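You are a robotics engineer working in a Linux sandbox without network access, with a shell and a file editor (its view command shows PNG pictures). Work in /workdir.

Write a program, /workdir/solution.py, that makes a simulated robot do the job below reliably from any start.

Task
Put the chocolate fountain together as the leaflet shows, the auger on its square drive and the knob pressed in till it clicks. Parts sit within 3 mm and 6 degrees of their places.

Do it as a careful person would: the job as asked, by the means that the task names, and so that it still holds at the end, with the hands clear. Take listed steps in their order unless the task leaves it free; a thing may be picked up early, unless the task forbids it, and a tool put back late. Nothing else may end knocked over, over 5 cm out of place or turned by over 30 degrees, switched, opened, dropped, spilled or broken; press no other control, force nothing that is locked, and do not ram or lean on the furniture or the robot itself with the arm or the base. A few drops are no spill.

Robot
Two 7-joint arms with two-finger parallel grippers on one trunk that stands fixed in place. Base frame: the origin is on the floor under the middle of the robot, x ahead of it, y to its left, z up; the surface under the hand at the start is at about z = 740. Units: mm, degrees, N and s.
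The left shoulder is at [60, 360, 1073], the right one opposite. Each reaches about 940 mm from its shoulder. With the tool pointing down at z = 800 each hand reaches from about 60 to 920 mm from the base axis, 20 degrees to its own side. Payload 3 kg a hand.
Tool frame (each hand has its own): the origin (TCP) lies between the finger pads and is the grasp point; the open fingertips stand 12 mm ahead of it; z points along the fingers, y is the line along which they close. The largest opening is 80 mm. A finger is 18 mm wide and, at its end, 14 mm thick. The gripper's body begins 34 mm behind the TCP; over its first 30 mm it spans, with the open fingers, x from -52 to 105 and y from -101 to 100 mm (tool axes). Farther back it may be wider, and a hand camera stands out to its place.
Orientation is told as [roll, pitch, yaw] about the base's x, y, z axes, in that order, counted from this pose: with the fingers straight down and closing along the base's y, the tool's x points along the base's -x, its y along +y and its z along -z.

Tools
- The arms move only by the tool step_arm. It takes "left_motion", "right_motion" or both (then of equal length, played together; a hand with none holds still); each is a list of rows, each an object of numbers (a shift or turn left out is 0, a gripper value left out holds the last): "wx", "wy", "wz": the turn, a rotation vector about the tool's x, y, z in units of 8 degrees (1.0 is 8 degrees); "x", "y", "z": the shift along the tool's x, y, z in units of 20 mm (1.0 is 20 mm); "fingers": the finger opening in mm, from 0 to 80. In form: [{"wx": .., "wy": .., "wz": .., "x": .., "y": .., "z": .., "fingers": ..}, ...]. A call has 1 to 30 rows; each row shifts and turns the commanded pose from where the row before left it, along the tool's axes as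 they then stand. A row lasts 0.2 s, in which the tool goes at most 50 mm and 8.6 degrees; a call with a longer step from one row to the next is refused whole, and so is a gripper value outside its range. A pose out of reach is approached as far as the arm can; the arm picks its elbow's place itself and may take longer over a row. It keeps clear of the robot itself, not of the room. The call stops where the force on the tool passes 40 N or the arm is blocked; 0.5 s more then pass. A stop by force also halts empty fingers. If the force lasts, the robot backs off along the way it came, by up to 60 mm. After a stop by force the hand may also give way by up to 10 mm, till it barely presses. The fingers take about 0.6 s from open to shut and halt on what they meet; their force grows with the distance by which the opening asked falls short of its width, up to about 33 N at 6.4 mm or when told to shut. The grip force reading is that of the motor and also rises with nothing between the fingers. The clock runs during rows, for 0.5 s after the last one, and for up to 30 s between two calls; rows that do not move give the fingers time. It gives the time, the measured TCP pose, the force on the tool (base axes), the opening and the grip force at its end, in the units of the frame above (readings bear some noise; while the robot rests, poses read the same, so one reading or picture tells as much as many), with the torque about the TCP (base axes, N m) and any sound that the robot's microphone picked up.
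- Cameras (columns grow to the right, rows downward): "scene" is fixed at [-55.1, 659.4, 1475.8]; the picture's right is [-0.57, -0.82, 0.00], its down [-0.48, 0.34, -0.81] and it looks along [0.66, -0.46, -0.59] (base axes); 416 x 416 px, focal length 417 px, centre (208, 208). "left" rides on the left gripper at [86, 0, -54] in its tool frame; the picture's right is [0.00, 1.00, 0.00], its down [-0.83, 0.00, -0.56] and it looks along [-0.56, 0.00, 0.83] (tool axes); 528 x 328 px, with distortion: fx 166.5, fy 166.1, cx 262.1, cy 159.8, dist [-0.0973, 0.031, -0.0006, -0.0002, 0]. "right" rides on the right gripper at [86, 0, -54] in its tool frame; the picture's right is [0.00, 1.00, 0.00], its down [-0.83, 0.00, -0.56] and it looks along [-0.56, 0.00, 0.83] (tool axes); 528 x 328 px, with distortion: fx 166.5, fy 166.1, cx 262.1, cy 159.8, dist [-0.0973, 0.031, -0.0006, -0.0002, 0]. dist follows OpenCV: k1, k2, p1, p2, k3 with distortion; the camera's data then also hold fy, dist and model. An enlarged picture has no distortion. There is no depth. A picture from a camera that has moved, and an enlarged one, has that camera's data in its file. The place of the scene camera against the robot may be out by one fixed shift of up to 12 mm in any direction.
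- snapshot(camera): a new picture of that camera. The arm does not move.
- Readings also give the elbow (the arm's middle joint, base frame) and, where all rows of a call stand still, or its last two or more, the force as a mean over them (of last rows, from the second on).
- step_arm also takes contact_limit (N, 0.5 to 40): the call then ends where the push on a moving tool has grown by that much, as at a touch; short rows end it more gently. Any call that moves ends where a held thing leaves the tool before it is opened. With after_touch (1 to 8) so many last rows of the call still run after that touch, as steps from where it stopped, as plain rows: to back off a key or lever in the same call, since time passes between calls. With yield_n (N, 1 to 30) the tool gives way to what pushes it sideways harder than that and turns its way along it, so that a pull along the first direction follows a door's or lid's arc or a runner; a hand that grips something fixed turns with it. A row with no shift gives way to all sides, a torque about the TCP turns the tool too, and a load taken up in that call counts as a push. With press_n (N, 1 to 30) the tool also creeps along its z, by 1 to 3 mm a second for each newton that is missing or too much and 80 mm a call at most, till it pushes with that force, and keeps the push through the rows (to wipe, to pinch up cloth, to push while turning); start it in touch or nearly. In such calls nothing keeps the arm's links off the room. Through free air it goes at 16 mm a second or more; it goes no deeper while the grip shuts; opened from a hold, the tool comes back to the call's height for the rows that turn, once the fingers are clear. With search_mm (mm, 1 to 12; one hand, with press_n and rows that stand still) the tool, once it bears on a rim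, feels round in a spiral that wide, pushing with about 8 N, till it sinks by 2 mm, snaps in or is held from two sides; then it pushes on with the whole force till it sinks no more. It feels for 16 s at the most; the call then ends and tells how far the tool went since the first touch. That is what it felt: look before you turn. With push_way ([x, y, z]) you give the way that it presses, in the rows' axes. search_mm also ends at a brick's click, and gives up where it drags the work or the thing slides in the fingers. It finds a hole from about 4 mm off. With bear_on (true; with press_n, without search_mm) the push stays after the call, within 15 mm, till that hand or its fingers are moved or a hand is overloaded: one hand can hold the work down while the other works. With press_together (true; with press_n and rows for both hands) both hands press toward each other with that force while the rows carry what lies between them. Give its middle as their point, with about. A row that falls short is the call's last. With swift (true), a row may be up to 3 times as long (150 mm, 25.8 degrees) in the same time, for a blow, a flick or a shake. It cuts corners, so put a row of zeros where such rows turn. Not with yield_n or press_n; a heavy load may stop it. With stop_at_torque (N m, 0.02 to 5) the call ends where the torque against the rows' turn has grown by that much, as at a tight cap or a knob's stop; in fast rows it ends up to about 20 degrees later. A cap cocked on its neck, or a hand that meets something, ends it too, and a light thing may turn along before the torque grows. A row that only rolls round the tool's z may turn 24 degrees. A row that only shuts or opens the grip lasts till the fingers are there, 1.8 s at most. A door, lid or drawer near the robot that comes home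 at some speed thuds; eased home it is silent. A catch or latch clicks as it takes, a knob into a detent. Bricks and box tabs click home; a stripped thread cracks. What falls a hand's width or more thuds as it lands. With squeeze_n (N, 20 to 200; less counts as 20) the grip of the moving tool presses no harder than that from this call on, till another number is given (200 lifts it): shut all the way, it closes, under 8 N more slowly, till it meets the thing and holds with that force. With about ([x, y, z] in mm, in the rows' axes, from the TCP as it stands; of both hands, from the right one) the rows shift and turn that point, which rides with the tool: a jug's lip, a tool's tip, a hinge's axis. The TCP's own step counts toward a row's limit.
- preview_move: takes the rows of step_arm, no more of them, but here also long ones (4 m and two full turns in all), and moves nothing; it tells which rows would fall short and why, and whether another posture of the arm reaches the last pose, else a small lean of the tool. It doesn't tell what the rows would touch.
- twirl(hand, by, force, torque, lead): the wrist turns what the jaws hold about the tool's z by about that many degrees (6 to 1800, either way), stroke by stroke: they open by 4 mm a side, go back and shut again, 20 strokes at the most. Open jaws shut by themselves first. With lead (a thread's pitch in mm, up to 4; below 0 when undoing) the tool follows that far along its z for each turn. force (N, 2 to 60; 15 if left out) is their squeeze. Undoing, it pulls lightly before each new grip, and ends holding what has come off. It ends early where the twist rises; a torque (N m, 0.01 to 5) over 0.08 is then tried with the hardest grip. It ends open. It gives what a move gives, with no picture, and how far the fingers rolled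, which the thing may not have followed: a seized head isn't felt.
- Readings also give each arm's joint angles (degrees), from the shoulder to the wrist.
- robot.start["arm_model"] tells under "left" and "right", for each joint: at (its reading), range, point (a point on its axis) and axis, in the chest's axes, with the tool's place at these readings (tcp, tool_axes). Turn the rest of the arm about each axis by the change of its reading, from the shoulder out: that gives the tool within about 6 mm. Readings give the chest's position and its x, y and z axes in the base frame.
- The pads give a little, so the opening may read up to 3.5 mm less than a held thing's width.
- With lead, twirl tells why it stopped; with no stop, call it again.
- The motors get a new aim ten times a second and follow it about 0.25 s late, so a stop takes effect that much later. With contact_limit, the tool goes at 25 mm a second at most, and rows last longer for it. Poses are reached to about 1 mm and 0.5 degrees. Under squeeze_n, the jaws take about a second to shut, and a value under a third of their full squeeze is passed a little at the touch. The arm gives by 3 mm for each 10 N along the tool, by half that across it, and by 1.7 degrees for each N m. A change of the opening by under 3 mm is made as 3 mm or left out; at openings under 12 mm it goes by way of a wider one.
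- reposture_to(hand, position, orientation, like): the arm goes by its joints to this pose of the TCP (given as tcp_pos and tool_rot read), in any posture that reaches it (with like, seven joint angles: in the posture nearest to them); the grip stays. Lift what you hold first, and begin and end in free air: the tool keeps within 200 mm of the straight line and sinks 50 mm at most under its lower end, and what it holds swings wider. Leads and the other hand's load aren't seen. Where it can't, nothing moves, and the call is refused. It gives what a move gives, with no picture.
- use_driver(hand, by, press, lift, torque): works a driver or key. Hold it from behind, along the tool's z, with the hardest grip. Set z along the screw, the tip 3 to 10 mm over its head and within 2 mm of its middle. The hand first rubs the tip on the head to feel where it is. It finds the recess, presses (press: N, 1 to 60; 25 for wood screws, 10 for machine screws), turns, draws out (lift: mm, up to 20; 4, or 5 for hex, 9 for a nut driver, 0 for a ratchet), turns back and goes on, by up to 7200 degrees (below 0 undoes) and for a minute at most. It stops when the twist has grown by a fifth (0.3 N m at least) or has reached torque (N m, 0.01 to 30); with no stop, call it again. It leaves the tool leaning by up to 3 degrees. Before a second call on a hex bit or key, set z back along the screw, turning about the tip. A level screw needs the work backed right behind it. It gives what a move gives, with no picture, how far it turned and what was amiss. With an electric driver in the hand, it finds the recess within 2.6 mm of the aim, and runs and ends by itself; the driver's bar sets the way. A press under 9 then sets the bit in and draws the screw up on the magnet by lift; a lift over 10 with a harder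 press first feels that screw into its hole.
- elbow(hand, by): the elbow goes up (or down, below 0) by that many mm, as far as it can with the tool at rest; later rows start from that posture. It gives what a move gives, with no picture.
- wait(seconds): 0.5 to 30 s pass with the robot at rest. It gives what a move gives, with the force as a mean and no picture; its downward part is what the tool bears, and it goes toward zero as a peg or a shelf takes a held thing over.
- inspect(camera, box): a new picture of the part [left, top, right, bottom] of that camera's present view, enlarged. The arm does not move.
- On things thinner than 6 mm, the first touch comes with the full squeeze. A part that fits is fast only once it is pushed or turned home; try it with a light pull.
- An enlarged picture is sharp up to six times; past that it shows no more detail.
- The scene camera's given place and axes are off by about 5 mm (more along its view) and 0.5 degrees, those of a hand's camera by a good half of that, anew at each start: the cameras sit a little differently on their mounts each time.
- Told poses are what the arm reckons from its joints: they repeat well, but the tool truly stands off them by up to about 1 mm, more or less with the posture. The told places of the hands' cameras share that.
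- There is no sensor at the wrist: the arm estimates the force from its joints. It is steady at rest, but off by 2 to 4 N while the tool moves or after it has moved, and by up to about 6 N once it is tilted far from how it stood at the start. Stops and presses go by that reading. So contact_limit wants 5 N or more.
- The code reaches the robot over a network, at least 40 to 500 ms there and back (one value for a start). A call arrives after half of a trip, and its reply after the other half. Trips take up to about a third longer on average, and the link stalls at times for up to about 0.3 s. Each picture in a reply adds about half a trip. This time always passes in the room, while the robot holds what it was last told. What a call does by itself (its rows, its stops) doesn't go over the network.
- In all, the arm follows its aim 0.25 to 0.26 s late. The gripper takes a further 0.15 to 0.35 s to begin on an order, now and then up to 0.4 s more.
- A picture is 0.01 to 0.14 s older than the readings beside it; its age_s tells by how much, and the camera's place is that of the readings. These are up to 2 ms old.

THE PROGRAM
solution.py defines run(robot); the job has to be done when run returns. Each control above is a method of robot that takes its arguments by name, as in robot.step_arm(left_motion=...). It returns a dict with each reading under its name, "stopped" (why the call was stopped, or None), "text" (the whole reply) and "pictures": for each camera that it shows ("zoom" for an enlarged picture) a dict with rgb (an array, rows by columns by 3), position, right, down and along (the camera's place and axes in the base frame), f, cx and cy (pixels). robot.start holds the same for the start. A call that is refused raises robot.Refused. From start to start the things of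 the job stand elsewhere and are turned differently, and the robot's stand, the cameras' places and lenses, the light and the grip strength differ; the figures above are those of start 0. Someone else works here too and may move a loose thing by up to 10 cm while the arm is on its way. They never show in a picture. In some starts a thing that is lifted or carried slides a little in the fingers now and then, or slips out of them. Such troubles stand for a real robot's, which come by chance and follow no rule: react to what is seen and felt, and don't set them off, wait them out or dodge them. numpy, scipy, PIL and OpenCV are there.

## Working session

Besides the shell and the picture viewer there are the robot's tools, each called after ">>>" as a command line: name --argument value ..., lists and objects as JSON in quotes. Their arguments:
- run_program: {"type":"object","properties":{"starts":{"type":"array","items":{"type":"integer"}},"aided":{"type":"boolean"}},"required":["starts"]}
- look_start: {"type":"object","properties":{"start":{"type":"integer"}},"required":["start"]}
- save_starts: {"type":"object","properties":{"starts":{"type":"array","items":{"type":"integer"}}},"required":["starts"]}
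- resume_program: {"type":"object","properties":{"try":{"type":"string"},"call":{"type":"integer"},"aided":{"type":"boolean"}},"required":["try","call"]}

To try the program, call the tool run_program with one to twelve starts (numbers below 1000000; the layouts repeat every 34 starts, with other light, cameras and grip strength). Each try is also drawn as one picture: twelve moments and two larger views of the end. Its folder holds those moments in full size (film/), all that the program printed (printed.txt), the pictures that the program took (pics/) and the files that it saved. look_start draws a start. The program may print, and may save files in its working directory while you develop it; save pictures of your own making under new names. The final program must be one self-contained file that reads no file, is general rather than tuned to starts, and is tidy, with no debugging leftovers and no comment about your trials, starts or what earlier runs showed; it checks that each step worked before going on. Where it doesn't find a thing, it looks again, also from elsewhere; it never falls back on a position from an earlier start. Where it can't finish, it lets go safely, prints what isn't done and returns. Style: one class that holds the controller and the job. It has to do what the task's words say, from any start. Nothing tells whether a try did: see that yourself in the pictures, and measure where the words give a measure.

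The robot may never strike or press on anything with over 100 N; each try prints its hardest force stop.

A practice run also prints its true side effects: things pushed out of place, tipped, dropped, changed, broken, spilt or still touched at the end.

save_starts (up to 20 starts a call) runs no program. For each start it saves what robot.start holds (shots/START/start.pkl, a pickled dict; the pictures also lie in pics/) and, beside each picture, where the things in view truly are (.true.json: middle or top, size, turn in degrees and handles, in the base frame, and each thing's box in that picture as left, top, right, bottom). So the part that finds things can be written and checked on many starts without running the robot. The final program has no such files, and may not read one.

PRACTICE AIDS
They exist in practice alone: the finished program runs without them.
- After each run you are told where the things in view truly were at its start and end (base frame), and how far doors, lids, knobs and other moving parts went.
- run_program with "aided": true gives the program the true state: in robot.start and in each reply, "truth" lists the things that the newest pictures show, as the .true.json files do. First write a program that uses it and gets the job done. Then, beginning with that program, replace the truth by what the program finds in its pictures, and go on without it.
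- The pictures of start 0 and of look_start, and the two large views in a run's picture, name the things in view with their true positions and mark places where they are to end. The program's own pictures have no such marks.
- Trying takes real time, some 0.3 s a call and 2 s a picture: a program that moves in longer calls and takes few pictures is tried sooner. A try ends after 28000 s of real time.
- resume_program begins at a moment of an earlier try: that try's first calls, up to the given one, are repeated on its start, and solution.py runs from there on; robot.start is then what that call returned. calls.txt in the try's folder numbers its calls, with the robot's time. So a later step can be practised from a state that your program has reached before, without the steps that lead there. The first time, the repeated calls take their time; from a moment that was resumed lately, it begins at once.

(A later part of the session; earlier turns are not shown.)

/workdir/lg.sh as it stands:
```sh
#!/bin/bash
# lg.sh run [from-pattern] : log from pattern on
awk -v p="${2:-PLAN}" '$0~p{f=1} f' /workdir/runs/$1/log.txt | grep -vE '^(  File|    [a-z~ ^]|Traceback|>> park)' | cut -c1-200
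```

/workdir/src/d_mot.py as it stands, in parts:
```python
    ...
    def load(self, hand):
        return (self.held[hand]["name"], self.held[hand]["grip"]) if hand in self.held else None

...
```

>>> run_program --starts '[54,55,56,57,68,69]' --aided true

```text
start 54: the program ran to its end; ended at 542 s after 328 calls; force stops 0; side effects: none; picture: runs/023_start54/film.png
truly, at the start (base frame, mm): fountain base middle [603.0, -47.0, 778.0], turned 173.0 degrees; fountain basin middle [538.0, 196.0, 757.0], turned 31.0 degrees; auger middle [786.0, 94.0, 837.0], turned -65.0 degrees; fountain column middle [857.0, -370.0, 824.0], turned 20.0 degrees; large fountain tier middle [655.0, -255.0, 756.0], turned 169.0 degrees; middle fountain tier middle [885.0, -231.0, 756.0], turned 92.0 degrees; small fountain tier middle [659.0, -456.0, 756.0], turned 53.0 degrees; fountain crown middle [787.0, -107.0, 753.0], turned 129.0 degrees; crown knob middle [754.0, 239.0, 751.0], turned -10.0 degrees; auger stand middle [786.0, 94.0, 761.0], turned -65.0 degrees; knob stand middle [791.0, 275.0, 750.0], turned -122.0 degrees; leaflet middle [954.0, 220.0, 873.0], turned -90.0 degrees
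truly, at the end (base frame, mm): fountain base middle [603.0, -47.0, 778.0], turned 173.0 degrees; fountain basin middle [603.0, -47.0, 807.0], turned -78.0 degrees; fountain column middle [604.0, -47.0, 878.0], turned 52.0 degrees; large fountain tier middle [604.0, -47.0, 850.0], turned -176.0 degrees; middle fountain tier middle [604.0, -47.0, 888.0], turned 167.0 degrees; small fountain tier middle [604.0, -47.0, 924.0], turned 98.0 degrees; fountain crown middle [604.0, -47.0, 966.0], turned 130.0 degrees; crown knob middle [604.0, -47.0, 977.0], turned -77.0 degrees
EMU basin d135 up99
Trouble: the basin slipped out of the fingers
Trouble: the knob slipped out of the fingers
The fountain is put together.
clock 542 calls 328 cpu 100 stack 9 click True

start 55: the program ran to its end; ended at 582 s after 347 calls; force stops 0; side effects: none; picture: runs/023_start55/film.png
truly, at the start (base frame, mm): fountain base middle [606.0, 65.0, 778.0], turned 14.0 degrees; fountain basin middle [610.0, 305.0, 757.0], turned -84.0 degrees; auger middle [783.0, 196.0, 837.0], turned -72.0 degrees; fountain column middle [865.0, -54.0, 824.0], turned 171.0 degrees; large fountain tier middle [579.0, -184.0, 756.0], turned 37.0 degrees; middle fountain tier middle [784.0, -222.0, 756.0], turned 88.0 degrees; small fountain tier middle [577.0, -417.0, 756.0], turned -2.0 degrees; fountain crown middle [797.0, 39.0, 753.0], turned 134.0 degrees; crown knob middle [764.0, 341.0, 751.0], turned 151.0 degrees; auger stand middle [783.0, 196.0, 761.0], turned -72.0 degrees; knob stand middle [765.0, 395.0, 750.0], turned -90.0 degrees
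truly, at the end (base frame, mm): fountain base middle [638.0, 105.0, 778.0], turned 12.0 degrees; fountain basin middle [638.0, 105.0, 807.0], turned -40.0 degrees; auger middle [638.0, 105.0, 869.0], turned -79.0 degrees; fountain column middle [638.0, 106.0, 878.0], turned -158.0 degrees; large fountain tier middle [637.0, 106.0, 850.0], turned 52.0 degrees; middle fountain tier middle [638.0, 106.0, 888.0], turned 119.0 degrees; small fountain tier middle [638.0, 105.0, 924.0], turned 148.0 degrees; fountain crown middle [637.0, 106.0, 966.0], turned 14.0 degrees; crown knob middle [637.0, 106.0, 977.0], turned 92.0 degrees
MOVED base call 36
Trouble: the right camera's views of the base disagree
EMU basin d145 up148
Trouble: the basin slipped out of the fingers
Trouble: the right arm was stopped: stopped in row 6 (right hand): the arm was blocked (forearm on something outside); the commanded pose is now the measured one
Trouble: the right arm was stopped: stopped in row 3 (right hand): the arm was blocked (forearm on something outside); the commanded pose is now the measured one
Trouble: the right arm was stopped: stopped in row 3 (right hand): the arm was blocked (forearm on something outside); the commanded pose is now the measured one
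The fountain is put together.
clock 582 calls 347 cpu 68 stack 9 click True

start 56: the program ran to its end; ended at 836 s after 454 calls; force stops 0; side effects: none; picture: runs/023_start56/film.png
truly, at the start (base frame, mm): fountain base middle [636.0, -37.0, 778.0], turned 1.0 degrees; fountain basin middle [571.0, 294.0, 757.0], turned -8.0 degrees; auger middle [794.0, 72.0, 837.0], turned -102.0 degrees; fountain column middle [742.0, -176.0, 824.0], turned -44.0 degrees; large fountain tier middle [470.0, -241.0, 756.0], turned -158.0 degrees; middle fountain tier middle [924.0, -283.0, 756.0], turned -40.0 degrees; small fountain tier middle [564.0, -473.0, 756.0], turned 151.0 degrees; fountain crown middle [668.0, 127.0, 753.0], turned -101.0 degrees; crown knob middle [817.0, 367.0, 751.0], turned -168.0 degrees; auger stand middle [794.0, 72.0, 761.0], turned -102.0 degrees; knob stand middle [765.0, 295.0, 750.0], turned -90.0 degrees; leaflet middle [954.0, 220.0, 873.0], turned -90.0 degrees
truly, at the end (base frame, mm): fountain base middle [636.0, -37.0, 778.0], turned 1.0 degrees; fountain basin middle [636.0, -38.0, 807.0], turned -50.0 degrees; auger middle [635.0, -38.0, 869.0], turned 90.0 degrees; fountain column middle [635.0, -39.0, 878.0], turned -28.0 degrees; large fountain tier middle [635.0, -39.0, 850.0], turned -126.0 degrees; middle fountain tier middle [636.0, -38.0, 888.0], turned 39.0 degrees; small fountain tier middle [635.0, -38.0, 924.0], turned -164.0 degrees; fountain crown middle [635.0, -39.0, 966.0], turned -55.0 degrees; crown knob middle [635.0, -39.0, 977.0], turned 55.0 degrees
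EMU basin d121 up92
Trouble: the basin slipped out of the fingers
Trouble: can't make out the drive
Trouble: the auger doesn't go down to its seat
Trouble: the auger doesn't go down to its seat
Trouble: the auger isn't where it was
Trouble: the auger slipped out of the fingers
Trouble: the middle tier slipped out of the fingers
The fountain is put together.
clock 836 calls 454 cpu 89 stack 9 click True

start 57: the program ran to its end; ended at 515 s after 267 calls; force stops 1, the hardest at 45 N; side effects: none; picture: runs/023_start57/film.png
truly, at the start (base frame, mm): fountain base middle [601.0, -90.0, 778.0], turned -8.0 degrees; fountain basin middle [540.0, 191.0, 757.0], turned 119.0 degrees; auger middle [720.0, 167.0, 837.0], turned -93.0 degrees; fountain column middle [798.0, -441.0, 824.0], turned -38.0 degrees; large fountain tier middle [562.0, -286.0, 756.0], turned 76.0 degrees; middle fountain tier middle [883.0, -216.0, 756.0], turned -156.0 degrees; small fountain tier middle [495.0, -453.0, 756.0], turned 27.0 degrees; fountain crown middle [821.0, 144.0, 753.0], turned -116.0 degrees; crown knob middle [763.0, 253.0, 751.0], turned -179.0 degrees; auger stand middle [720.0, 167.0, 761.0], turned -93.0 degrees; knob stand middle [759.0, 297.0, 750.0], turned -85.0 degrees
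truly, at the end (base frame, mm): fountain base middle [601.0, -90.0, 778.0], turned -8.0 degrees; fountain basin middle [600.0, -91.0, 807.0], turned 49.0 degrees; auger middle [715.0, 197.0, 837.0], turned -116.0 degrees; fountain column middle [798.0, -441.0, 824.0], turned -38.0 degrees; large fountain tier middle [562.0, -286.0, 756.0], turned 76.0 degrees; middle fountain tier middle [883.0, -216.0, 756.0], turned -156.0 degrees; small fountain tier middle [495.0, -453.0, 756.0], turned 27.0 degrees; fountain crown middle [821.0, 144.0, 753.0], turned -116.0 degrees; crown knob middle [763.0, 253.0, 751.0], turned -179.0 degrees
Trouble: can't find the auger stand
Trouble: can't find the auger stand
Trouble: the basin isn't where it was
EMU basin d108 up99
Trouble: the basin slipped out of the fingers
Trouble: the auger stand isn't where it was
MOVED auger call 209
MOVED auger stand call 209
Trouble: the auger isn't where it was
MOVED auger call 211
MOVED auger stand call 211
Trouble: the auger isn't where it was
Trouble: the left arm was stopped: stopped in row 7 (left hand): the force on the tool passed its limit at 45 N (the readings are from after the stop); the commanded pose is now the measured one
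MOVED auger call 237
MOVED auger stand call 237
MOVED auger stand call 238
Trouble: the auger isn't where it was
Trouble: the auger isn't where it was
Trouble: no room to take the auger
Trouble: no room to take the auger
Trouble: no room to take the auger
Trouble: no room to take the auger
Not done: auger, column, large tier, middle tier, small tier, crown, knob not in place.
clock 515 calls 267 cpu 101 stack 2 click False

start 68: the program ran to its end; ended at 476 s after 300 calls; force stops 0; side effects: none; picture: runs/023_start68/film.png
truly, at the start (base frame, mm): fountain base middle [611.0, 76.0, 778.0], turned -92.0 degrees; fountain basin middle [594.0, 356.0, 757.0], turned 166.0 degrees; auger middle [789.0, 203.0, 837.0], turned -83.0 degrees; fountain column middle [779.0, -116.0, 824.0], turned -67.0 degrees; large fountain tier middle [477.0, -110.0, 756.0], turned 92.0 degrees; middle fountain tier middle [765.0, -271.0, 756.0], turned -149.0 degrees; small fountain tier middle [562.0, -349.0, 756.0], turned 20.0 degrees; fountain crown middle [791.0, -1.0, 753.0], turned 52.0 degrees; crown knob middle [748.0, 486.0, 751.0], turned -163.0 degrees; auger stand middle [789.0, 203.0, 761.0], turned -83.0 degrees
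truly, at the end (base frame, mm): fountain base middle [611.0, 76.0, 778.0], turned -92.0 degrees; fountain basin middle [611.0, 76.0, 807.0], turned -166.0 degrees; fountain column middle [610.0, 76.0, 878.0], turned -67.0 degrees; large fountain tier middle [611.0, 77.0, 850.0], turned 114.0 degrees; middle fountain tier middle [611.0, 77.0, 888.0], turned -104.0 degrees; small fountain tier middle [610.0, 77.0, 924.0], turned -10.0 degrees; fountain crown middle [610.0, 76.0, 966.0], turned 82.0 degrees; crown knob middle [610.0, 76.0, 977.0], turned 112.0 degrees
EMU basin d95 up124
Trouble: the basin slipped out of the fingers
Trouble: the large tier slipped out of the fingers
The fountain is put together.
clock 476 calls 300 cpu 71 stack 9 click True

start 69: the program ran to its end; ended at 543 s after 289 calls; force stops 0; side effects: none; picture: runs/023_start69/film.png
truly, at the start (base frame, mm): fountain base middle [651.0, -120.0, 778.0], turned -92.0 degrees; fountain basin middle [467.0, 127.0, 757.0], turned -21.0 degrees; auger middle [750.0, 35.0, 837.0], turned -77.0 degrees; fountain column middle [803.0, -180.0, 824.0], turned -80.0 degrees; large fountain tier middle [455.0, -237.0, 756.0], turned 63.0 degrees; middle fountain tier middle [925.0, -291.0, 756.0], turned -123.0 degrees; small fountain tier middle [682.0, -442.0, 756.0], turned 105.0 degrees; fountain crown middle [655.0, 163.0, 753.0], turned -15.0 degrees; crown knob middle [782.0, 340.0, 751.0], turned -126.0 degrees; knob stand middle [727.0, 299.0, 750.0], turned -103.0 degrees; auger stand middle [750.0, 35.0, 761.0], turned -77.0 degrees; leaflet middle [949.0, 183.0, 873.0], turned -89.0 degrees
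truly, at the end (base frame, mm): fountain base middle [651.0, -120.0, 778.0], turned -92.0 degrees; fountain basin middle [651.0, -121.0, 807.0], turned -126.0 degrees; auger middle [651.0, -120.0, 869.0], turned -92.0 degrees; fountain column middle [651.0, -120.0, 878.0], turned -81.0 degrees; large fountain tier middle [651.0, -120.0, 850.0], turned 153.0 degrees; middle fountain tier middle [651.0, -120.0, 888.0], turned -64.0 degrees; small fountain tier middle [651.0, -120.0, 924.0], turned 119.0 degrees; fountain crown middle [650.0, -120.0, 966.0], turned -45.0 degrees; crown knob middle [724.0, 443.0, 751.0], turned -24.0 degrees
EMU basin d108 up98
Trouble: the basin slipped out of the fingers
Trouble: the left arm fell short
Trouble: the left arm fell short
Trouble: the left arm fell short
Trouble: the left arm fell short
Trouble: the left arm fell short
Trouble: the left arm fell short
Trouble: the left arm fell short
Trouble: the left arm fell short
Trouble: the left arm fell short
Trouble: the left arm fell short
Not done: knob not in place.
clock 543 calls 289 cpu 62 stack 8 click False
```

```bash
cd /workdir && ./lg.sh 023_start69 'PLAN crown' | tail -60 | cut -c1-170; grep -n "fell\|short" runs/023_start69/replies.txt | head -3; tail -3 runs/023_start69/replies.txt
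```

```text
   #250 t483 l n6 [779.4 337.3 797.4] [-0.2  0.  38.5] F [ 1.3  2.5 -2.5] w 21.1  
>> set_down left
   #251 t490 l n6 [717.9 437.1 807.5] [ 0.  -0.3 68.5] F [ 0.9  0.7 -0.6] w 21.1  
   #252 t491 l n3 [718.9 436.5 783.1] [-0.3  0.3 68.5] F [1.5 1.  0.4] w 21.1  
   #253 t494 l n13 [719.7 436.4 757.3] [-0.3  0.4 68.5] F [0.3 1.2 0. ] w 21.1 {'contact_limit': 6} STOP stopped in row 11  the force on the tool changed by as much as 
   #254 t496 l n3 [719.8 436.4 757.3] [-0.3  0.4 68.5] F [0.4 1.3 0.2] w 33.1  
   #255 t498 l n4 [719.4 436.4 801.8] [-0.3  0.4 68.5] F [ 0.2  0.8 -2. ] w 33.1  
   #256 t500 l n3 [719.3 436.2 802. ] [-0.3  0.4 68.5] F [ 0.3  0.8 -2. ] w 80.0  
   #257 t503 l n10 [722.7 457.4 822.4] [-0.3 44.8 82.9] F [ 1.5  1.1 -1.1] w 80.0  
  #258 seek knob l q0.62 [715.7 425.4 751. ] lean 90.0 yaw -113.8 d [ -7.6 -33.5  -0. ] truth d[-0.4  0.3 -0. ] yaw -24.0 tilt 90 1.1s
   #259 t506 l n4 [729.  458.9 821.4] [-0.1 44.9 70.6] F [ 1.8  1.6 -0.4] w 80.0  
   #260 t507 l n2 [728.2 458.2 821.6] [-0.2 45.1 70.1] F [ 2.   0.4 -1.4] w 80.0  
   #261 t508 l n2 [728.3 458.  821.6] [-0.2 45.1 70. ] F [ 2.1  0.5 -1.4] w 80.0  
!! fit the left arm fell short
>> fit knob
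   #262 t509 l n2 [728.3 458.  821.6] [-0.2 45.1 70. ] F [ 2.1  0.5 -1.3] w 80.0  
   #263 t510 l n2 [728.3 458.  821.6] [-0.2 45.1 70. ] F [ 2.1  0.4 -1.4] w 80.0  
   #264 t512 l n2 [728.3 458.1 821.6] [-0.2 45.1 70.1] F [ 2.   0.5 -1.3] w 80.0  
!! fit the left arm fell short
>> fit knob
   #265 t513 l n2 [728.3 458.  821.6] [-0.2 45.1 70.1] F [ 2.   0.5 -1.3] w 80.0  
   #266 t514 l n2 [728.3 458.2 821.6] [-0.2 45.1 69.5] F [ 1.1  2.1 -0.5] w 80.0  
   #267 t515 l n2 [728.4 458.  821.6] [-0.2 45.1 69.6] F [ 1.1  2.1 -0.5] w 80.0  
!! fit the left arm fell short
>> fit knob
   #268 t516 l n2 [728.4 458.  821.6] [-0.2 45.1 69.6] F [ 1.2  2.1 -0.4] w 80.0  
   #269 t517 l n2 [728.4 458.  821.6] [-0.2 45.1 69.6] F [ 1.1  2.1 -0.4] w 80.0  
   #270 t518 l n2 [728.4 458.  821.6] [-0.2 45.1 69.6] F [ 1.1  2.1 -0.5] w 80.0  
!! fit the left arm fell short
>> fit knob
   #271 t519 l n2 [728.3 458.  821.6] [-0.2 45.1 69.6] F [ 1.1  2.1 -0.4] w 80.0  
   #272 t520 l n2 [728.4 458.  821.6] [-0.2 45.1 69.6] F [ 1.1  2.1 -0.5] w 80.0  
   #273 t522 l n2 [728.4 458.  821.6] [-0.2 45.1 69.6] F [ 1.1  2.  -0.4] w 80.0  
!! fit the left arm fell short
>> fit knob
   #274 t523 l n2 [728.4 458.  821.6] [-0.2 45.1 69.6] F [ 1.1  2.1 -0.4] w 80.0  
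   #275 t524 l n2 [728.4 458.  821.6] [-0.2 45.1 69.6] F [ 1.   2.1 -0.4] w 80.0  
   #276 t525 l n2 [728.4 458.  821.6] [-0.2 45.1 69.6] F [ 1.1  2.1 -0.5] w 80.0  
!! fit the left arm fell short
>> fit knob
   #277 t526 l n2 [728.3 458.  821.6] [-0.2 45.1 69.6] F [ 1.1  2.1 -0.5] w 80.0  
   #278 t527 l n2 [728.4 458.  821.6] [-0.2 45.1 69.6] F [ 1.1  2.  -0.5] w 80.0  
   #279 t528 l n2 [728.4 458.  821.6] [-0.2 45.1 69.6] F [ 1.1  2.1 -0.5] w 80.0  
!! fit the left arm fell short
>> fit knob
   #280 t529 l n2 [728.4 458.  821.6] [-0.2 45.1 69.6] F [ 1.1  2.1 -0.5] w 80.0  
   #281 t530 l n2 [728.3 458.  821.6] [-0.2 45.1 69.6] F [ 1.1  2.1 -0.5] w 80.0  
   #282 t532 l n2 [728.4 458.  821.6] [-0.2 45.1 69.6] F [ 1.1  2.1 -0.5] w 80.0  
!! fit the left arm fell short
>> fit knob
   #283 t533 l n2 [728.4 458.  821.6] [-0.2 45.1 69.6] F [ 1.1  2.1 -0.5] w 80.0  
   #284 t534 l n2 [728.4 458.  821.6] [-0.2 45.1 69.6] F [ 1.1  2.2 -0.5] w 80.0  
   #285 t535 l n2 [728.3 458.  821.6] [-0.2 45.1 69.6] F [ 1.1  2.2 -0.5] w 80.0  
!! fit the left arm fell short
>> fit knob
   #286 t536 l n2 [728.4 458.  821.6] [-0.2 45.1 69.6] F [ 1.1  2.3 -0.5] w 80.0  
   #287 t537 l n2 [728.3 458.  821.6] [-0.2 45.1 69.6] F [ 1.1  2.2 -0.6] w 80.0  
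   #288 t538 l n2 [728.3 458.  821.6] [-0.2 45.1 69.6] F [ 1.1  2.2 -0.5] w 80.0  
!! fit the left arm fell short
   #289 t543 l n18 [ 338.7  468.4 1080. ] [ 0.3 -0.1 -0.2] F [-0.2  0.8 -1.7] w 80.0  
169:#259 ['stopped', 'text', 'clock', 'chest position', 'chest axes', 'truth', 'pictures']clock: 506.1 left hand out of reach, approached as far as the arm can: row 3 (row 3: joint 1 at its end (1 is at the shoulder); short by 2.0 mm and 4.0 degrees) left joints allow a turn about the tool's z of: [240.0, -80.0]
170:#260 ['stopped', 'text', 'clock', 'chest position', 'chest axes', 'truth', 'pictures']clock: 507.2 left hand out of reach, approached as far as the arm can: row 1 (row 1: joint 1 at its end (1 is at the shoulder); short by 2.0 mm and 4.0 degrees) left joints allow a turn about the tool's z of: [240.0, -80.0]
171:#261 ['stopped', 'text', 'clock', 'chest position', 'chest axes', 'truth', 'pictures']clock: 508.3 left hand out of reach, approached as far as the arm can: row 1 (row 1: joint 1, 2 at its end (1 is at the shoulder); short by 3.0 mm and 4.0 degrees) left joints allow a turn about the tool's z of: [240.0, -80.0]
#287 ['stopped', 'text', 'clock', 'chest position', 'chest axes', 'truth', 'pictures']clock: 537.1 left hand out of reach, approached as far as the arm can: row 1 (row 1: joint 1, 2 at its end (1 is at the shoulder); short by 3.0 mm and 4.0 degrees) left joints allow a turn about the tool's z of: [240.0, -80.0]
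#288 ['stopped', 'text', 'clock', 'chest position', 'chest axes', 'truth', 'pictures']clock: 538.2 left hand out of reach, approached as far as the arm can: row 1 (row 1: joint 1, 2 at its end (1 is at the shoulder); short by 3.0 mm and 4.0 degrees) left joints allow a turn about the tool's z of: [240.0, -80.0]
#289 ['stopped', 'text', 'clock', 'chest position', 'chest axes', 'truth', 'pictures']clock: 542.6 left joints allow a turn about the tool's z of: [240.0, -200.0]
```

```bash
cd /workdir && grep -n -B12 -A8 "STOP stopped in row [36] (.*blocked" runs/023_start55/log.txt | cut -c1-170 | head -70
```

```text
329-  #245 seek small tier r q0.64 [637.6 105.3 983.4] lean 0.4 yaw 150.0 d [ 0.2 -0.5 -0.5] truth d[-0.4  0.4  0.4] yaw 148.0 tilt 0 0.4s
330-   #246 t382 r n2 [ 635.2  107.1 1004. ] [ -0.1  14.4 149.9] F [ 0.5 -1.7 -0.1] w 39.5  
331-   #247 t388 r n24 [636.2 107.  943.3] [ -0.2  14.5 149.8] F [-0.5 -2.5 -0.1] w 39.5 {'contact_limit': 7} STOP stopped in row 24 : the force on the tool changed by as
332-LOW small tier slide 0 height -0.5 True
333-   #248 t389 r n3 [636.2 107.  943.3] [ -0.3  14.6 149.8] F [-0.1 -2.4 -0.2] w 51.8  
334-   #249 t391 r n4 [636.6 107.1 988.5] [ -0.3  14.5 149.8] F [ 0.2 -0.3 -3.3] w 51.8  
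335-   #250 t392 r n3 [636.7 107.1 988.5] [ -0.3  14.5 149.8] F [ 0.6 -0.3 -3.3] w 79.8  
336->> check right small tier
337-  #251 seek small tier r q0.61 [638.1 106.1 908.3] lean 0.5 yaw 150.0 d [ 0.9  0.3 -0.5] truth d[-0.   0.2  0.3] yaw 148.0 tilt 0 0.2s
338->> fit crown
339->> park left
340-   #252 t399 r n23 [699.8 -14.  988.3] [-0.2  0.  14.9] F [-0.2 -2.4  0.1] w 79.8  
341:   #253 t401 r n6 [788.7  36.8 848. ] [  0.2 -21.5  14.9] F [ 0.6 -0.8 -1.4] w 79.8  STOP stopped in row 6 ( the arm was blocked (forearm on something ou
342-!! fit the right arm was stopped: stopped in row 6 (right hand): the arm was blocked (forearm on something outside); the commanded pose is now the measured one
343->> fit crown
344->> park left
345-   #254 t403 r n3 [824.2   1.5 857.6] [ -0.2 -22.   15. ] F [ 0.4 -0.5 -2.1] w 79.8  
346-   #255 t407 r n17 [696.1 -14.9 885.6] [ -0.3  -3.1 105.1] F [ 2.2 -1.5 -1.8] w 79.8  
347-   #256 t411 r n17 [797.4  39.8 836. ] [  -0.3   14.8 -165.1] F [ 0.4 -0.7 -1.9] w 79.8  
348-  #257 seek crown r q0.97 [797.3  39.1 740.1] lean 0.0 yaw -0.0 d [-1.5  0.3  0.1] truth d[0.3 0.1 0.6] yaw 134.0 tilt 0 0.1s
349-PLAN crown right [795.8  38.7 767.9   0.   15.  195. ] merit 14 gap 4 56
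350->> pick
351-   #258 t412 r n3 [797.3  40.3 836.3] [  -0.5   15.2 -164.9] F [ 1.3 -0.5 -0.8] w 73.8  
352:   #259 t413 r n4 [800.4  42.6 838.1] [  -1.    16.1 -165.2] F [ 0.5 -0.6 -2. ] w 73.8  STOP stopped in row 3 ( the arm was blocked (forearm on something ou
353-!! pick the right arm was stopped: stopped in row 3 (right hand): the arm was blocked (forearm on something outside); the commanded pose is now the measured one
354->> fit crown
355->> park left
356-   #260 t415 r n2 [796.9  39.9 836.6] [  -0.4   15.2 -165.1] F [ 1.6  0.1 -1.7] w 73.8  
357-  #261 seek crown r q0.95 [797.4  39.  740. ] lean 0.0 yaw -0.0 d [ 0.  -0.2  0. ] truth d[ 0.4 -0.   0.5] yaw 134.0 tilt 0 0.2s
358-PLAN crown right [795.9  38.6 767.9   0.   15.  195. ] merit 7 gap 5 56
359->> pick
360-   #262 t417 r n3 [796.8  39.9 836.6] [  -0.4   15.2 -165.1] F [ 1.6 -0.2 -1.5] w 73.8  
361:   #263 t418 r n4 [799.2  42.4 838. ] [  -0.9   16.  -165.2] F [ 0.6 -0.4 -1.7] w 73.8  STOP stopped in row 3 ( the arm was blocked (forearm on something ou
362-!! pick the right arm was stopped: stopped in row 3 (right hand): the arm was blocked (forearm on something outside); the commanded pose is now the measured one
363->> fit crown
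364->> park left
365-   #264 t424 r n24 [702.5 -13.5 979.1] [ 0.   0.2 52. ] F [ 1.4 -2.7 -0.8] w 73.8  
366-   #265 t428 r n15 [702.  -16.5 926.7] [ -0.3  22.1 -21.8] F [ 1.  -1.5 -0.2] w 73.8  
367-   #266 t431 r n14 [699.6 -16.4 879. ] [  0.2  42.3 -90.2] F [ 4.9  0.2 -0.7] w 73.8  
368-   #267 t433 r n4 [797.   35.6 834.3] [ -0.1  41.9 -89.9] F [ 3.5 -0.9 -1.2] w 73.8  
369-  #268 seek crown r q0.87 [797.7  39.1 740.2] lean 0.0 yaw -0.0 d [0.3 0.1 0.2] truth d[0.7 0.1 0.7] yaw 134.0 tilt 0 0.1s
```

```bash
cd /workdir && ls runs/023_start55 runs/023_start55/film; sed -n 250,256p runs/023_start55/calls.txt | cut -c1-300; python3 - <<'EOF'
import pickle,numpy as np
np.set_printoptions(suppress=True,precision=1)
S=pickle.load(open('/workdir/runs/023_start55/log.pkl','rb'))['state']
for k,v in S['place'].items(): print(k,v[:3,3])
EOF
```

```text
runs/023_start55:
calls.txt
film
film.png
log.pkl
log.txt
pics
printed.txt
replies.txt
solution.py

runs/023_start55/film:
00_0s.png
01_25s.png
02_55s.png
03_80s.png
04_103s.png
05_134s.png
06_179s.png
07_227s.png
08_290s.png
09_360s.png
10_483s.png
11_582s.png
250 392.4 s step_arm
251 392.5 s inspect
252 398.7 s step_arm
253 400.6 s step_arm
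254 402.6 s step_arm
255 406.6 s step_arm
256 410.6 s step_arm
leaflet [856.4 318.2 740. ]
base [636.6 106.6 740.2]
auger stand [782.3 196.6 740. ]
knob stand [765.2 397.2 740. ]
basin [636.6 106.6 790.2]
auger [636.6 106.6 794.2]
column [636.6 106.6 794.2]
large tier [636.6 106.6 834.2]
middle tier [636.6 106.6 871.5]
small tier [636.6 106.6 908.2]
crown [636.6 106.6 952.9]
knob [636.6 106.6 957.2]
```

View /workdir/runs/023_start55/film.png

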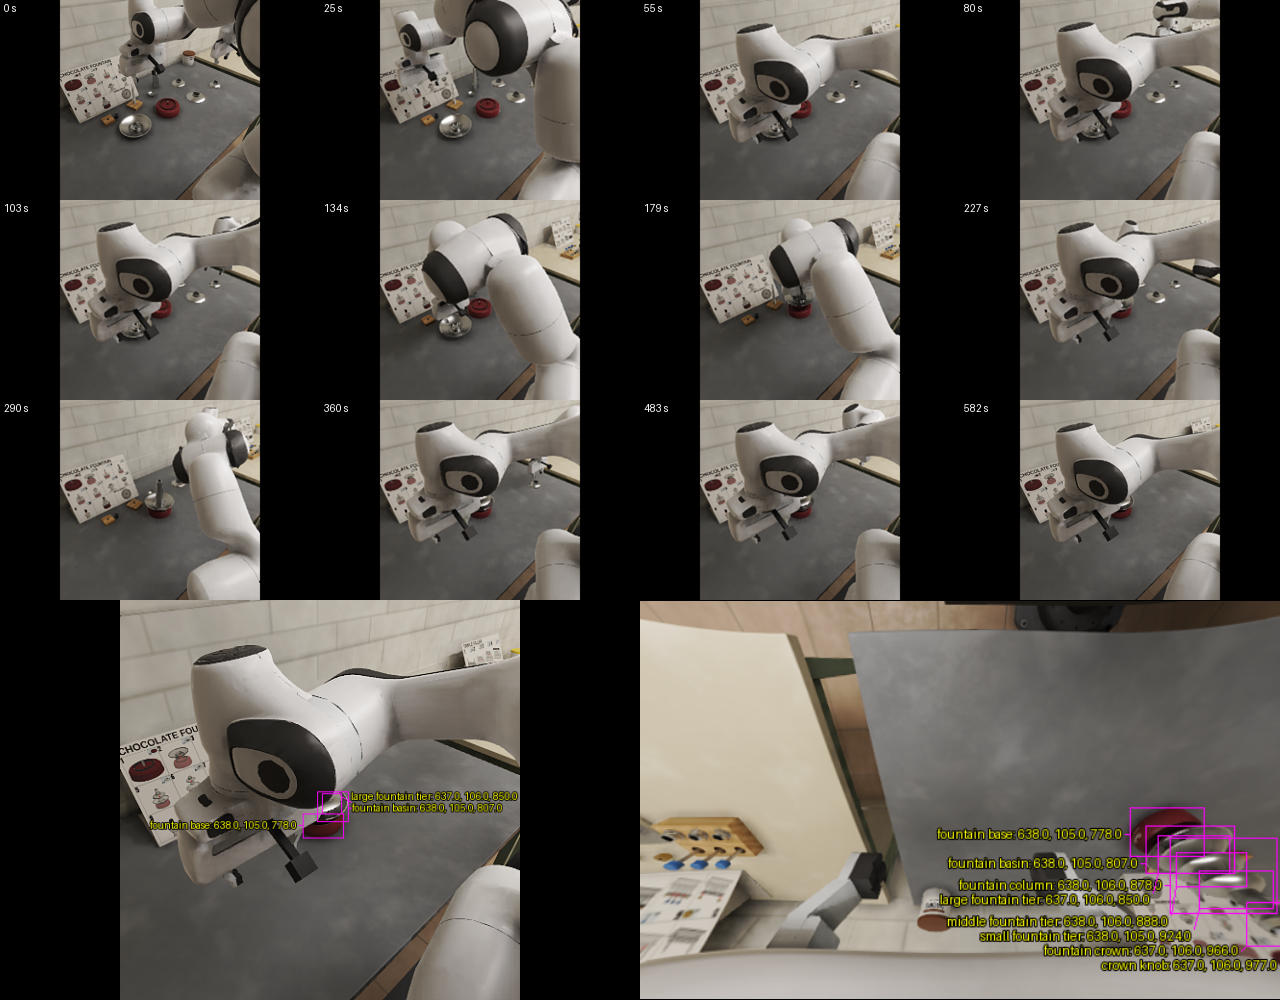

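```bash
cd /workdir && cp solution.py /tmp/sol_023.py && cat > solution.py <<'EOF'
import pickle
def run(robot):
    s = robot.start
    print(s['text'][:1500])
    pickle.dump({k: v for k, v in s.items() if k != 'pictures'}, open('s.pkl', 'wb'))
    r = robot.snapshot(camera='scene')
    r = robot.snapshot(camera='left')
EOF
python3 - <<'EOF'
import pickle,numpy as np,json
P=pickle.load(open('/workdir/shots/0/start.pkl','rb'))
print(json.dumps(P['arm_model']['right'],default=lambda x:x.tolist()))
EOF
```

```text
{"at": [17.08, 9.39, 4.35, 113.6, -0.84, 57.02, 21.84], "range": [[-164.0, 164.0], [-99.0, 99.0], [-164.0, 164.0], [6.0, 174.0], [-164.0, 164.0], [-33.0, 179.0], [-209.0, 119.0]], "point": [[60.0, -360.0, 0.0], [60.0, -360.0, 0.0], [109.3, -344.9, 311.8], [185.1, -315.0, 298.3], [526.3, -179.7, 158.6], [526.3, -179.7, 158.6], [608.0, -147.0, 51.6]], "axis": [[0.0, 0.0, 1.0], [-0.2936, 0.9559, 0.0], [0.156, 0.0479, 0.9866], [-0.3643, 0.9312, 0.0124], [0.7789, 0.312, -0.5441], [-0.3718, 0.9283, 0.0], [0.0002, 0.0001, -1.0]], "slides": [false, false, false, false, false, false, false], "tcp": [608.0, -147.0, -48.4], "tool_axes": [[-1.0, 0.0003, -0.0002], [0.0003, 1.0, 0.0001], [0.0002, 0.0001, -1.0]]}
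```

>>> resume_program --try "023_start55" --call 253

```text
start 55: the program ran to its end; ended at 401 s after 2 calls; force stops 0; side effects: cf column is still touched; picture: runs/024_start55/film.png
truly, at the start (base frame, mm): fountain base middle [606.0, 65.0, 778.0], turned 14.0 degrees; fountain basin middle [610.0, 305.0, 757.0], turned -84.0 degrees; auger middle [783.0, 196.0, 837.0], turned -72.0 degrees; fountain column middle [865.0, -54.0, 824.0], turned 171.0 degrees; large fountain tier middle [579.0, -184.0, 756.0], turned 37.0 degrees; middle fountain tier middle [784.0, -222.0, 756.0], turned 88.0 degrees; small fountain tier middle [577.0, -417.0, 756.0], turned -2.0 degrees; fountain crown middle [797.0, 39.0, 753.0], turned 134.0 degrees; crown knob middle [764.0, 341.0, 751.0], turned 151.0 degrees; auger stand middle [783.0, 196.0, 761.0], turned -72.0 degrees; knob stand middle [765.0, 395.0, 750.0], turned -90.0 degrees
truly, at the end (base frame, mm): fountain base middle [638.0, 105.0, 778.0], turned 12.0 degrees; fountain basin middle [638.0, 105.0, 807.0], turned -40.0 degrees; fountain column middle [637.0, 107.0, 878.0], turned -158.0 degrees; large fountain tier middle [636.0, 107.0, 850.0], turned 52.0 degrees; middle fountain tier middle [637.0, 107.0, 888.0], turned 119.0 degrees; small fountain tier middle [637.0, 107.0, 924.0], turned 148.0 degrees; fountain crown middle [797.0, 39.0, 753.0], turned 134.0 degrees; crown knob middle [764.0, 341.0, 751.0], turned 151.0 degrees; auger stand middle [783.0, 196.0, 761.0], turned -72.0 degrees; leaflet middle [954.0, 320.0, 873.0], turned -90.0 degrees; knob stand middle [765.0, 395.0, 750.0], turned -90.0 degrees
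clock: 400.6
left_tcp_pos: [341.1, 471.3, 1080.6]
left_tool_rot: [0.2, 0.2, -0.3]
left_ft_force: [0.5, 1.7, 0.8]
left_ft_torque: [0.03, 0.12, -0.07]
left_grip_width: 79.4
left_grip_force: 0.1
left_joint angles: [-35.6, -47.7, 12.5, 157.7, 9.6, 69.7, -30.8]
left_elbow: [-75.8, 241.0, 1345.1]
right_tcp_pos: [788.7, 36.6, 848.0]
right_tool_rot: [0.2, -21.5, 14.9]
right_ft_force: [0.6, -0.8, -1.4]
right_ft_torque: [0.25, 0.05, 0.08]
right_grip_width: 79.8
right_grip_force: 0.0
right_joint angles: [-121.6, -72.3, 129.9, 63.0, 55.9, 44.7, -6.6]
right_elbow: [280.0, -123.0, 1118.9]
right joints allow a turn about the tool's z of: [130.0, -220.0]
the right forearm leant on something, up to 27 N
chest position: [-0.2, -0.2, 1072.9]
chest axes: [[1.0, 0.0, 0.0001], [0.0, 1.0, 0.0001], [-0.0001, -0.0001, 1.0]]
stops so far: 1
stopped in row 6 (right hand): the arm was blocked (forearm on something outside); the commanded pose is now the measured one
```

```bash
cd /workdir && grep -vE '^(>> park)' runs/023_start57/log.txt | grep -E 'auger|!!|STOP|MOVED|EMU' | cut -c1-170 | head -70
```

```text
  #18 seek auger stand l q0.39 [749.2 285.4 737.6] lean 0.0 yaw 4.9 d [-6.8 -9.6 -2.4] truth d[ 29.2 118.4 -12.4] yaw -93.0 tilt 0 0.4s
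  #25 seek auger stand l q0.36 [742.9 304.7 743.4] lean 0.0 yaw 4.6 d [-13.1   9.4   3.4] truth d[ 22.9 137.7  -6.6] yaw -93.0 tilt 0 0.4s
  #38 seek auger stand l q0.39 [766.6 286.1 742. ] lean 0.0 yaw 5.0 d [  8.6 -11.2   2. ] truth d[ 46.6 119.1  -8. ] yaw -93.0 tilt 0 0.4s
  #43 seek auger stand l q0.41 [749.7 284.  736.7] lean 0.0 yaw 4.8 d [-4.3 -9.9 -3.3] truth d[ 29.7 117.  -13.3] yaw -93.0 tilt 0 0.4s
  #46 seek auger stand l q0.39 [747.2 282.9 741.9] lean 0.0 yaw 4.9 d [-10.8 -10.9   1.9] truth d[ 27.2 115.9  -8.1] yaw -93.0 tilt 0 0.3s
  #52 seek auger stand l q0.38 [743.6 305.6 740.8] lean 0.0 yaw 94.1 d [-12.4  10.1   0.8] truth d[ 23.6 138.6  -9.2] yaw -93.0 tilt 0 0.3s
!! survey can't find the auger stand
  #67 seek auger stand l q0.39 [748.  284.3 740.4] lean 0.0 yaw 4.7 d [-8.  -9.6  0.4] truth d[ 28.  117.3  -9.6] yaw -93.0 tilt 0 0.4s
  #70 seek auger stand l q0.38 [743.5 305.  742.3] lean 0.0 yaw 94.9 d [-12.5   9.2   2.3] truth d[ 23.5 138.   -7.7] yaw -93.0 tilt 0 0.3s
  #75 seek auger stand l q0.39 [747.1 285.3 740.6] lean 0.0 yaw 4.8 d [-12.9 -11.6   0.6] truth d[ 27.1 118.3  -9.4] yaw -93.0 tilt 0 0.4s
  #80 seek auger stand l q0.41 [769.1 285.4 739.7] lean 0.0 yaw 4.7 d [ 15.1 -10.6  -0.3] truth d[ 49.1 118.4 -10.3] yaw -93.0 tilt 0 0.5s
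  #85 seek auger stand l q0.39 [746.8 282.2 743.6] lean 0.0 yaw 5.0 d [ -9.2 -11.9   3.6] truth d[ 26.8 115.2  -6.4] yaw -93.0 tilt 0 0.4s
  #89 seek auger stand l q0.38 [744.7 304.2 738.6] lean 0.0 yaw 4.4 d [-11.3   8.3  -1.4] truth d[ 24.7 137.2 -11.4] yaw -93.0 tilt 0 0.3s
!! survey can't find the auger stand
  #101 seek auger stand l q0.51 [768.2 284.6 742.3] lean 0.0 yaw 4.9 d [12.2 -9.9  2.3] truth d[ 48.2 117.6  -7.7] yaw -93.0 tilt 0 0.4s
  #137 seek auger stand l q0.55 [772.5 290.1 736.9] lean 0.0 yaw 4.7 d [ 4.3  5.5 -3.1] truth d[ 52.5 123.1 -13.1] yaw -93.0 tilt 0 0.1s
!! pick the basin isn't where it was
EMU basin near d108 up99
   #161 t274 l n4 [637.7 -53.4 869.3] [  0.3   9.8 -44.8] F [0.4 0.3 0.6] w 72.6  STOP emulated: the heldthe tool
!! put the basin slipped out of the fingers
   #182 t310 l n15 [599.6 -90.1 820.6] [  0.1   0.1 -45.3] F [-0.3 -0.6  1.4] w 58.5 {'contact_limit': 7} STOP stopped in row 14  the force on the tool changed by as much
>> fit auger
  #189 seek auger stand l q0.41 [769.8 289.2 736.2] lean 0.0 yaw 4.8 d [-2.7 -0.9 -3.8] truth d[ 49.8 122.2 -13.8] yaw -93.0 tilt 0 0.4s
!! fit the auger stand isn't where it was
>> fit auger
  #192 seek auger stand l q0.39 [769.6 289.6 736.1] lean 0.0 yaw 5.0 d [  7.6 -11.9  -3.9] truth d[ 49.6 122.6 -13.9] yaw -93.0 tilt 0 0.4s
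  #193 seek auger l q0.00 [766.3 285.3 765.8] lean 0.0 yaw 4.7 d [-6.2 -4.8  3.8] truth d[ 46.3 118.3   3.8] yaw -93.0 tilt 0 0.1s
  #194 seek auger l q0.35 [725.6 184.2 748.1] lean 90.6 yaw 101.1 d [-12.2 167.3  -1.9] truth d[ 20.  -56.4 -89.7] yaw -93.0 tilt 0 2.8s
  #195 seek auger l q0.00 [907.8 419.3 752.7] lean 90.0 yaw -166.0 d [-30.8 -22.7   2.7] truth d[260.6 270.4 -84.3] yaw -93.0 tilt 0 0.5s
  #196 seek auger l q0.00 [904.1 430.6 752.8] lean 90.0 yaw -168.0 d [-2.5 -1.3  2.8] truth d[257.5 279.2 -84.2] yaw -93.0 tilt 0 1.4s
  #199 seek auger r q0.17 [767.9 288.2 762.5] lean 0.0 yaw 4.7 d [-4.5 -1.8  0.5] truth d[ 47.9 121.2   0.5] yaw -93.0 tilt 0 0.3s
  #200 seek auger r q0.00 [787.9  13.4 747.2] lean 90.0 yaw -156.0 d [ 2.4  1.6 -2.8] truth d[ 136.4 -123.1  -89.8] yaw -93.0 tilt 0 2.4s
  #201 seek auger r q0.00 [ 868.  -333.4  750. ] lean 90.0 yaw 162.0 d [-116.5   28.8    0. ] truth d[ 219.4 -523.6  -87. ] yaw -93.0 tilt 0 2.6s
  #204 seek auger stand l q0.54 [772.8 289.5 736.8] lean 0.0 yaw 4.9 d [14.8 -5.7 -3.2] truth d[ 52.8 122.5 -13.2] yaw -93.0 tilt 0 0.3s
  #205 seek auger l q0.00 [768.7 283.8 763.3] lean 0.0 yaw 94.9 d [-4.1 -5.8  1.3] truth d[ 48.7 116.8   1.3] yaw -93.0 tilt 0 0.1s
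  #206 seek auger l q0.48 [846.4 182.8 751.4] lean 90.0 yaw 15.4 d [111.8   3.1   1.4] truth d[ 54.1  -4.2 -85.6] yaw -93.0 tilt 0 2.8s
MOVED auger [720.0, 167.0, 837.0] -> [764.0, 169.0, 844.0] last seen at call 208 now 209
MOVED auger stand [720.0, 167.0, 761.0] -> [732.0, 167.0, 775.0] last seen at call 208 now 209
  #210 seek auger l q0.21 [692.  142.  747.8] lean 90.0 yaw -171.0 d [-8.1 -8.4 -2.2] truth d[  2.1 -15.3 -96.2] yaw -91.0 tilt 26 1.0s
!! fit the auger isn't where it was
>> fit auger
MOVED auger [764.0, 169.0, 844.0] -> [720.0, 168.0, 837.0] last seen at call 210 now 211
MOVED auger stand [732.0, 167.0, 775.0] -> [721.0, 168.0, 761.0] last seen at call 210 now 211
  #213 seek auger l q0.08 [775.4 294.2 758.4] lean 0.0 yaw 4.9 d [ 2.6  4.7 -3.6] truth d[ 54.4 126.2  -3.6] yaw -93.0 tilt 0 0.3s
  #214 seek auger l q0.00 [774.9 302.5 751.8] lean 90.0 yaw -24.0 d [ 0.4 -0.8  1.8] truth d[-14.6 165.  -85.2] yaw -93.0 tilt 0 0.6s
  #215 seek auger l q0.00 [ 694.7 -148.   753.1] lean 90.0 yaw -138.0 d [0.5 2.4 3.1] truth d[  29.5 -265.8  -83.9] yaw -93.0 tilt 0 0.7s
  #216 seek auger l q0.00 [ 671.2 -209.6  747.1] lean 90.0 yaw -126.0 d [-0.7 -2.6 -2.9] truth d[  -5.7 -316.9  -89.9] yaw -93.0 tilt 0 0.7s
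  #219 seek auger r q0.18 [775.7 289.4 761.2] lean 0.0 yaw -85.1 d [ 3.  -0.2 -0.8] truth d[ 54.7 121.4  -0.8] yaw -93.0 tilt 0 0.3s
  #220 seek auger r q0.00 [829.9  53.  747.2] lean 90.0 yaw -156.0 d [ 2.4  1.6 -2.8] truth d[177.4 -84.5 -89.8] yaw -93.0 tilt 0 1.7s
  #221 seek auger r q0.00 [1060.3 -514.   748.9] lean 90.0 yaw -42.0 d [16.2 12.8 -1.1] truth d[ 283.6 -631.8  -88.1] yaw -93.0 tilt 0 0.9s
  #222 seek auger r q0.68 [ 877.7 -312.3  748. ] lean 90.3 yaw -89.6 d [31.7 26.8 -2. ] truth d[ 156.2 -405.3  -89.4] yaw -93.0 tilt 0 4.0s
  #226 seek auger r q0.12 [ 873.8 -170.3  750.8] lean 89.9 yaw 96.5 d [-10.6  -7.6   0.8] truth d[ 161.4 -412.8  -86.1] yaw -93.0 tilt 0 0.9s
!! fit the auger isn't where it was
>> fit auger
  #229 seek auger r q0.09 [775.5 290.4 761.7] lean 0.0 yaw 4.9 d [ 2.7  0.8 -0.3] truth d[ 54.5 122.4  -0.3] yaw -93.0 tilt 0 0.4s
  #230 seek auger r q0.14 [ 368.8 -250.3  752.4] lean 90.0 yaw 173.7 d [-120.6   10.8    2.4] truth d[-277.7 -426.6  -84.6] yaw -93.0 tilt 0 2.5s
  #233 seek auger l q0.00 [768.9 284.9 762. ] lean 0.0 yaw -85.1 d [-3.9 -4.7  0. ] truth d[ 47.9 116.9   0. ] yaw -93.0 tilt 0 0.1s
  #234 seek auger l q0.42 [842.9 158.2 748.8] lean 89.3 yaw -4.7 d [-26.5  20.7  -1.2] truth d[ 47.1  -3.7 -87.3] yaw -93.0 tilt 0 2.7s
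   #236 t431 l n7 [767.9 165.  830.7] [ 0.1  1.3 -4.3] F [-0.3  0.1  3.7] w 80.1  STOP stopped in row 7 (the force on the tool passed its limit at 45 
!! fit the left arm was stopped: stopped in row 7 (left hand): the force on the tool passed its limit at 45 N (the readings are from after the stop); the commanded pose i
>> fit auger
MOVED auger [721.0, 168.0, 837.0] -> [716.0, 196.0, 837.0] last seen at call 236 now 237
MOVED auger stand [721.0, 168.0, 761.0] -> [716.0, 193.0, 761.0] last seen at call 236 now 237
MOVED auger stand [716.0, 193.0, 761.0] -> [715.0, 197.0, 761.0] last seen at call 237 now 238
  #239 seek auger l q0.35 [702.1 163.8 753. ] lean 89.9 yaw 172.2 d [  7.6 -14.4   3. ] truth d[ 60.4 -44.3 -83.8] yaw -116.0 tilt 1 0.9s
!! fit the auger isn't where it was
>> fit auger
  #242 seek auger l q0.00 [769.3 292.  760.4] lean 0.0 yaw -175.1 d [-3.5  2.4 -1.6] truth d[54.3 95.  -1.6] yaw -116.0 tilt 0 0.1s
  #243 seek auger l q0.27 [975.8 -69.1 746.4] lean 87.8 yaw 42.1 d [86.5 97.3 -3.6] truth d[ 205.2 -316.3  -87.6] yaw -116.0 tilt 0 1.5s
  #244 seek auger l q0.46 [716.9 196.1 750.1] lean 90.0 yaw -20.0 d [10.4  8.9  0.1] truth d[-68.6  24.7 -86.9] yaw -116.0 tilt 0 3.2s
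```

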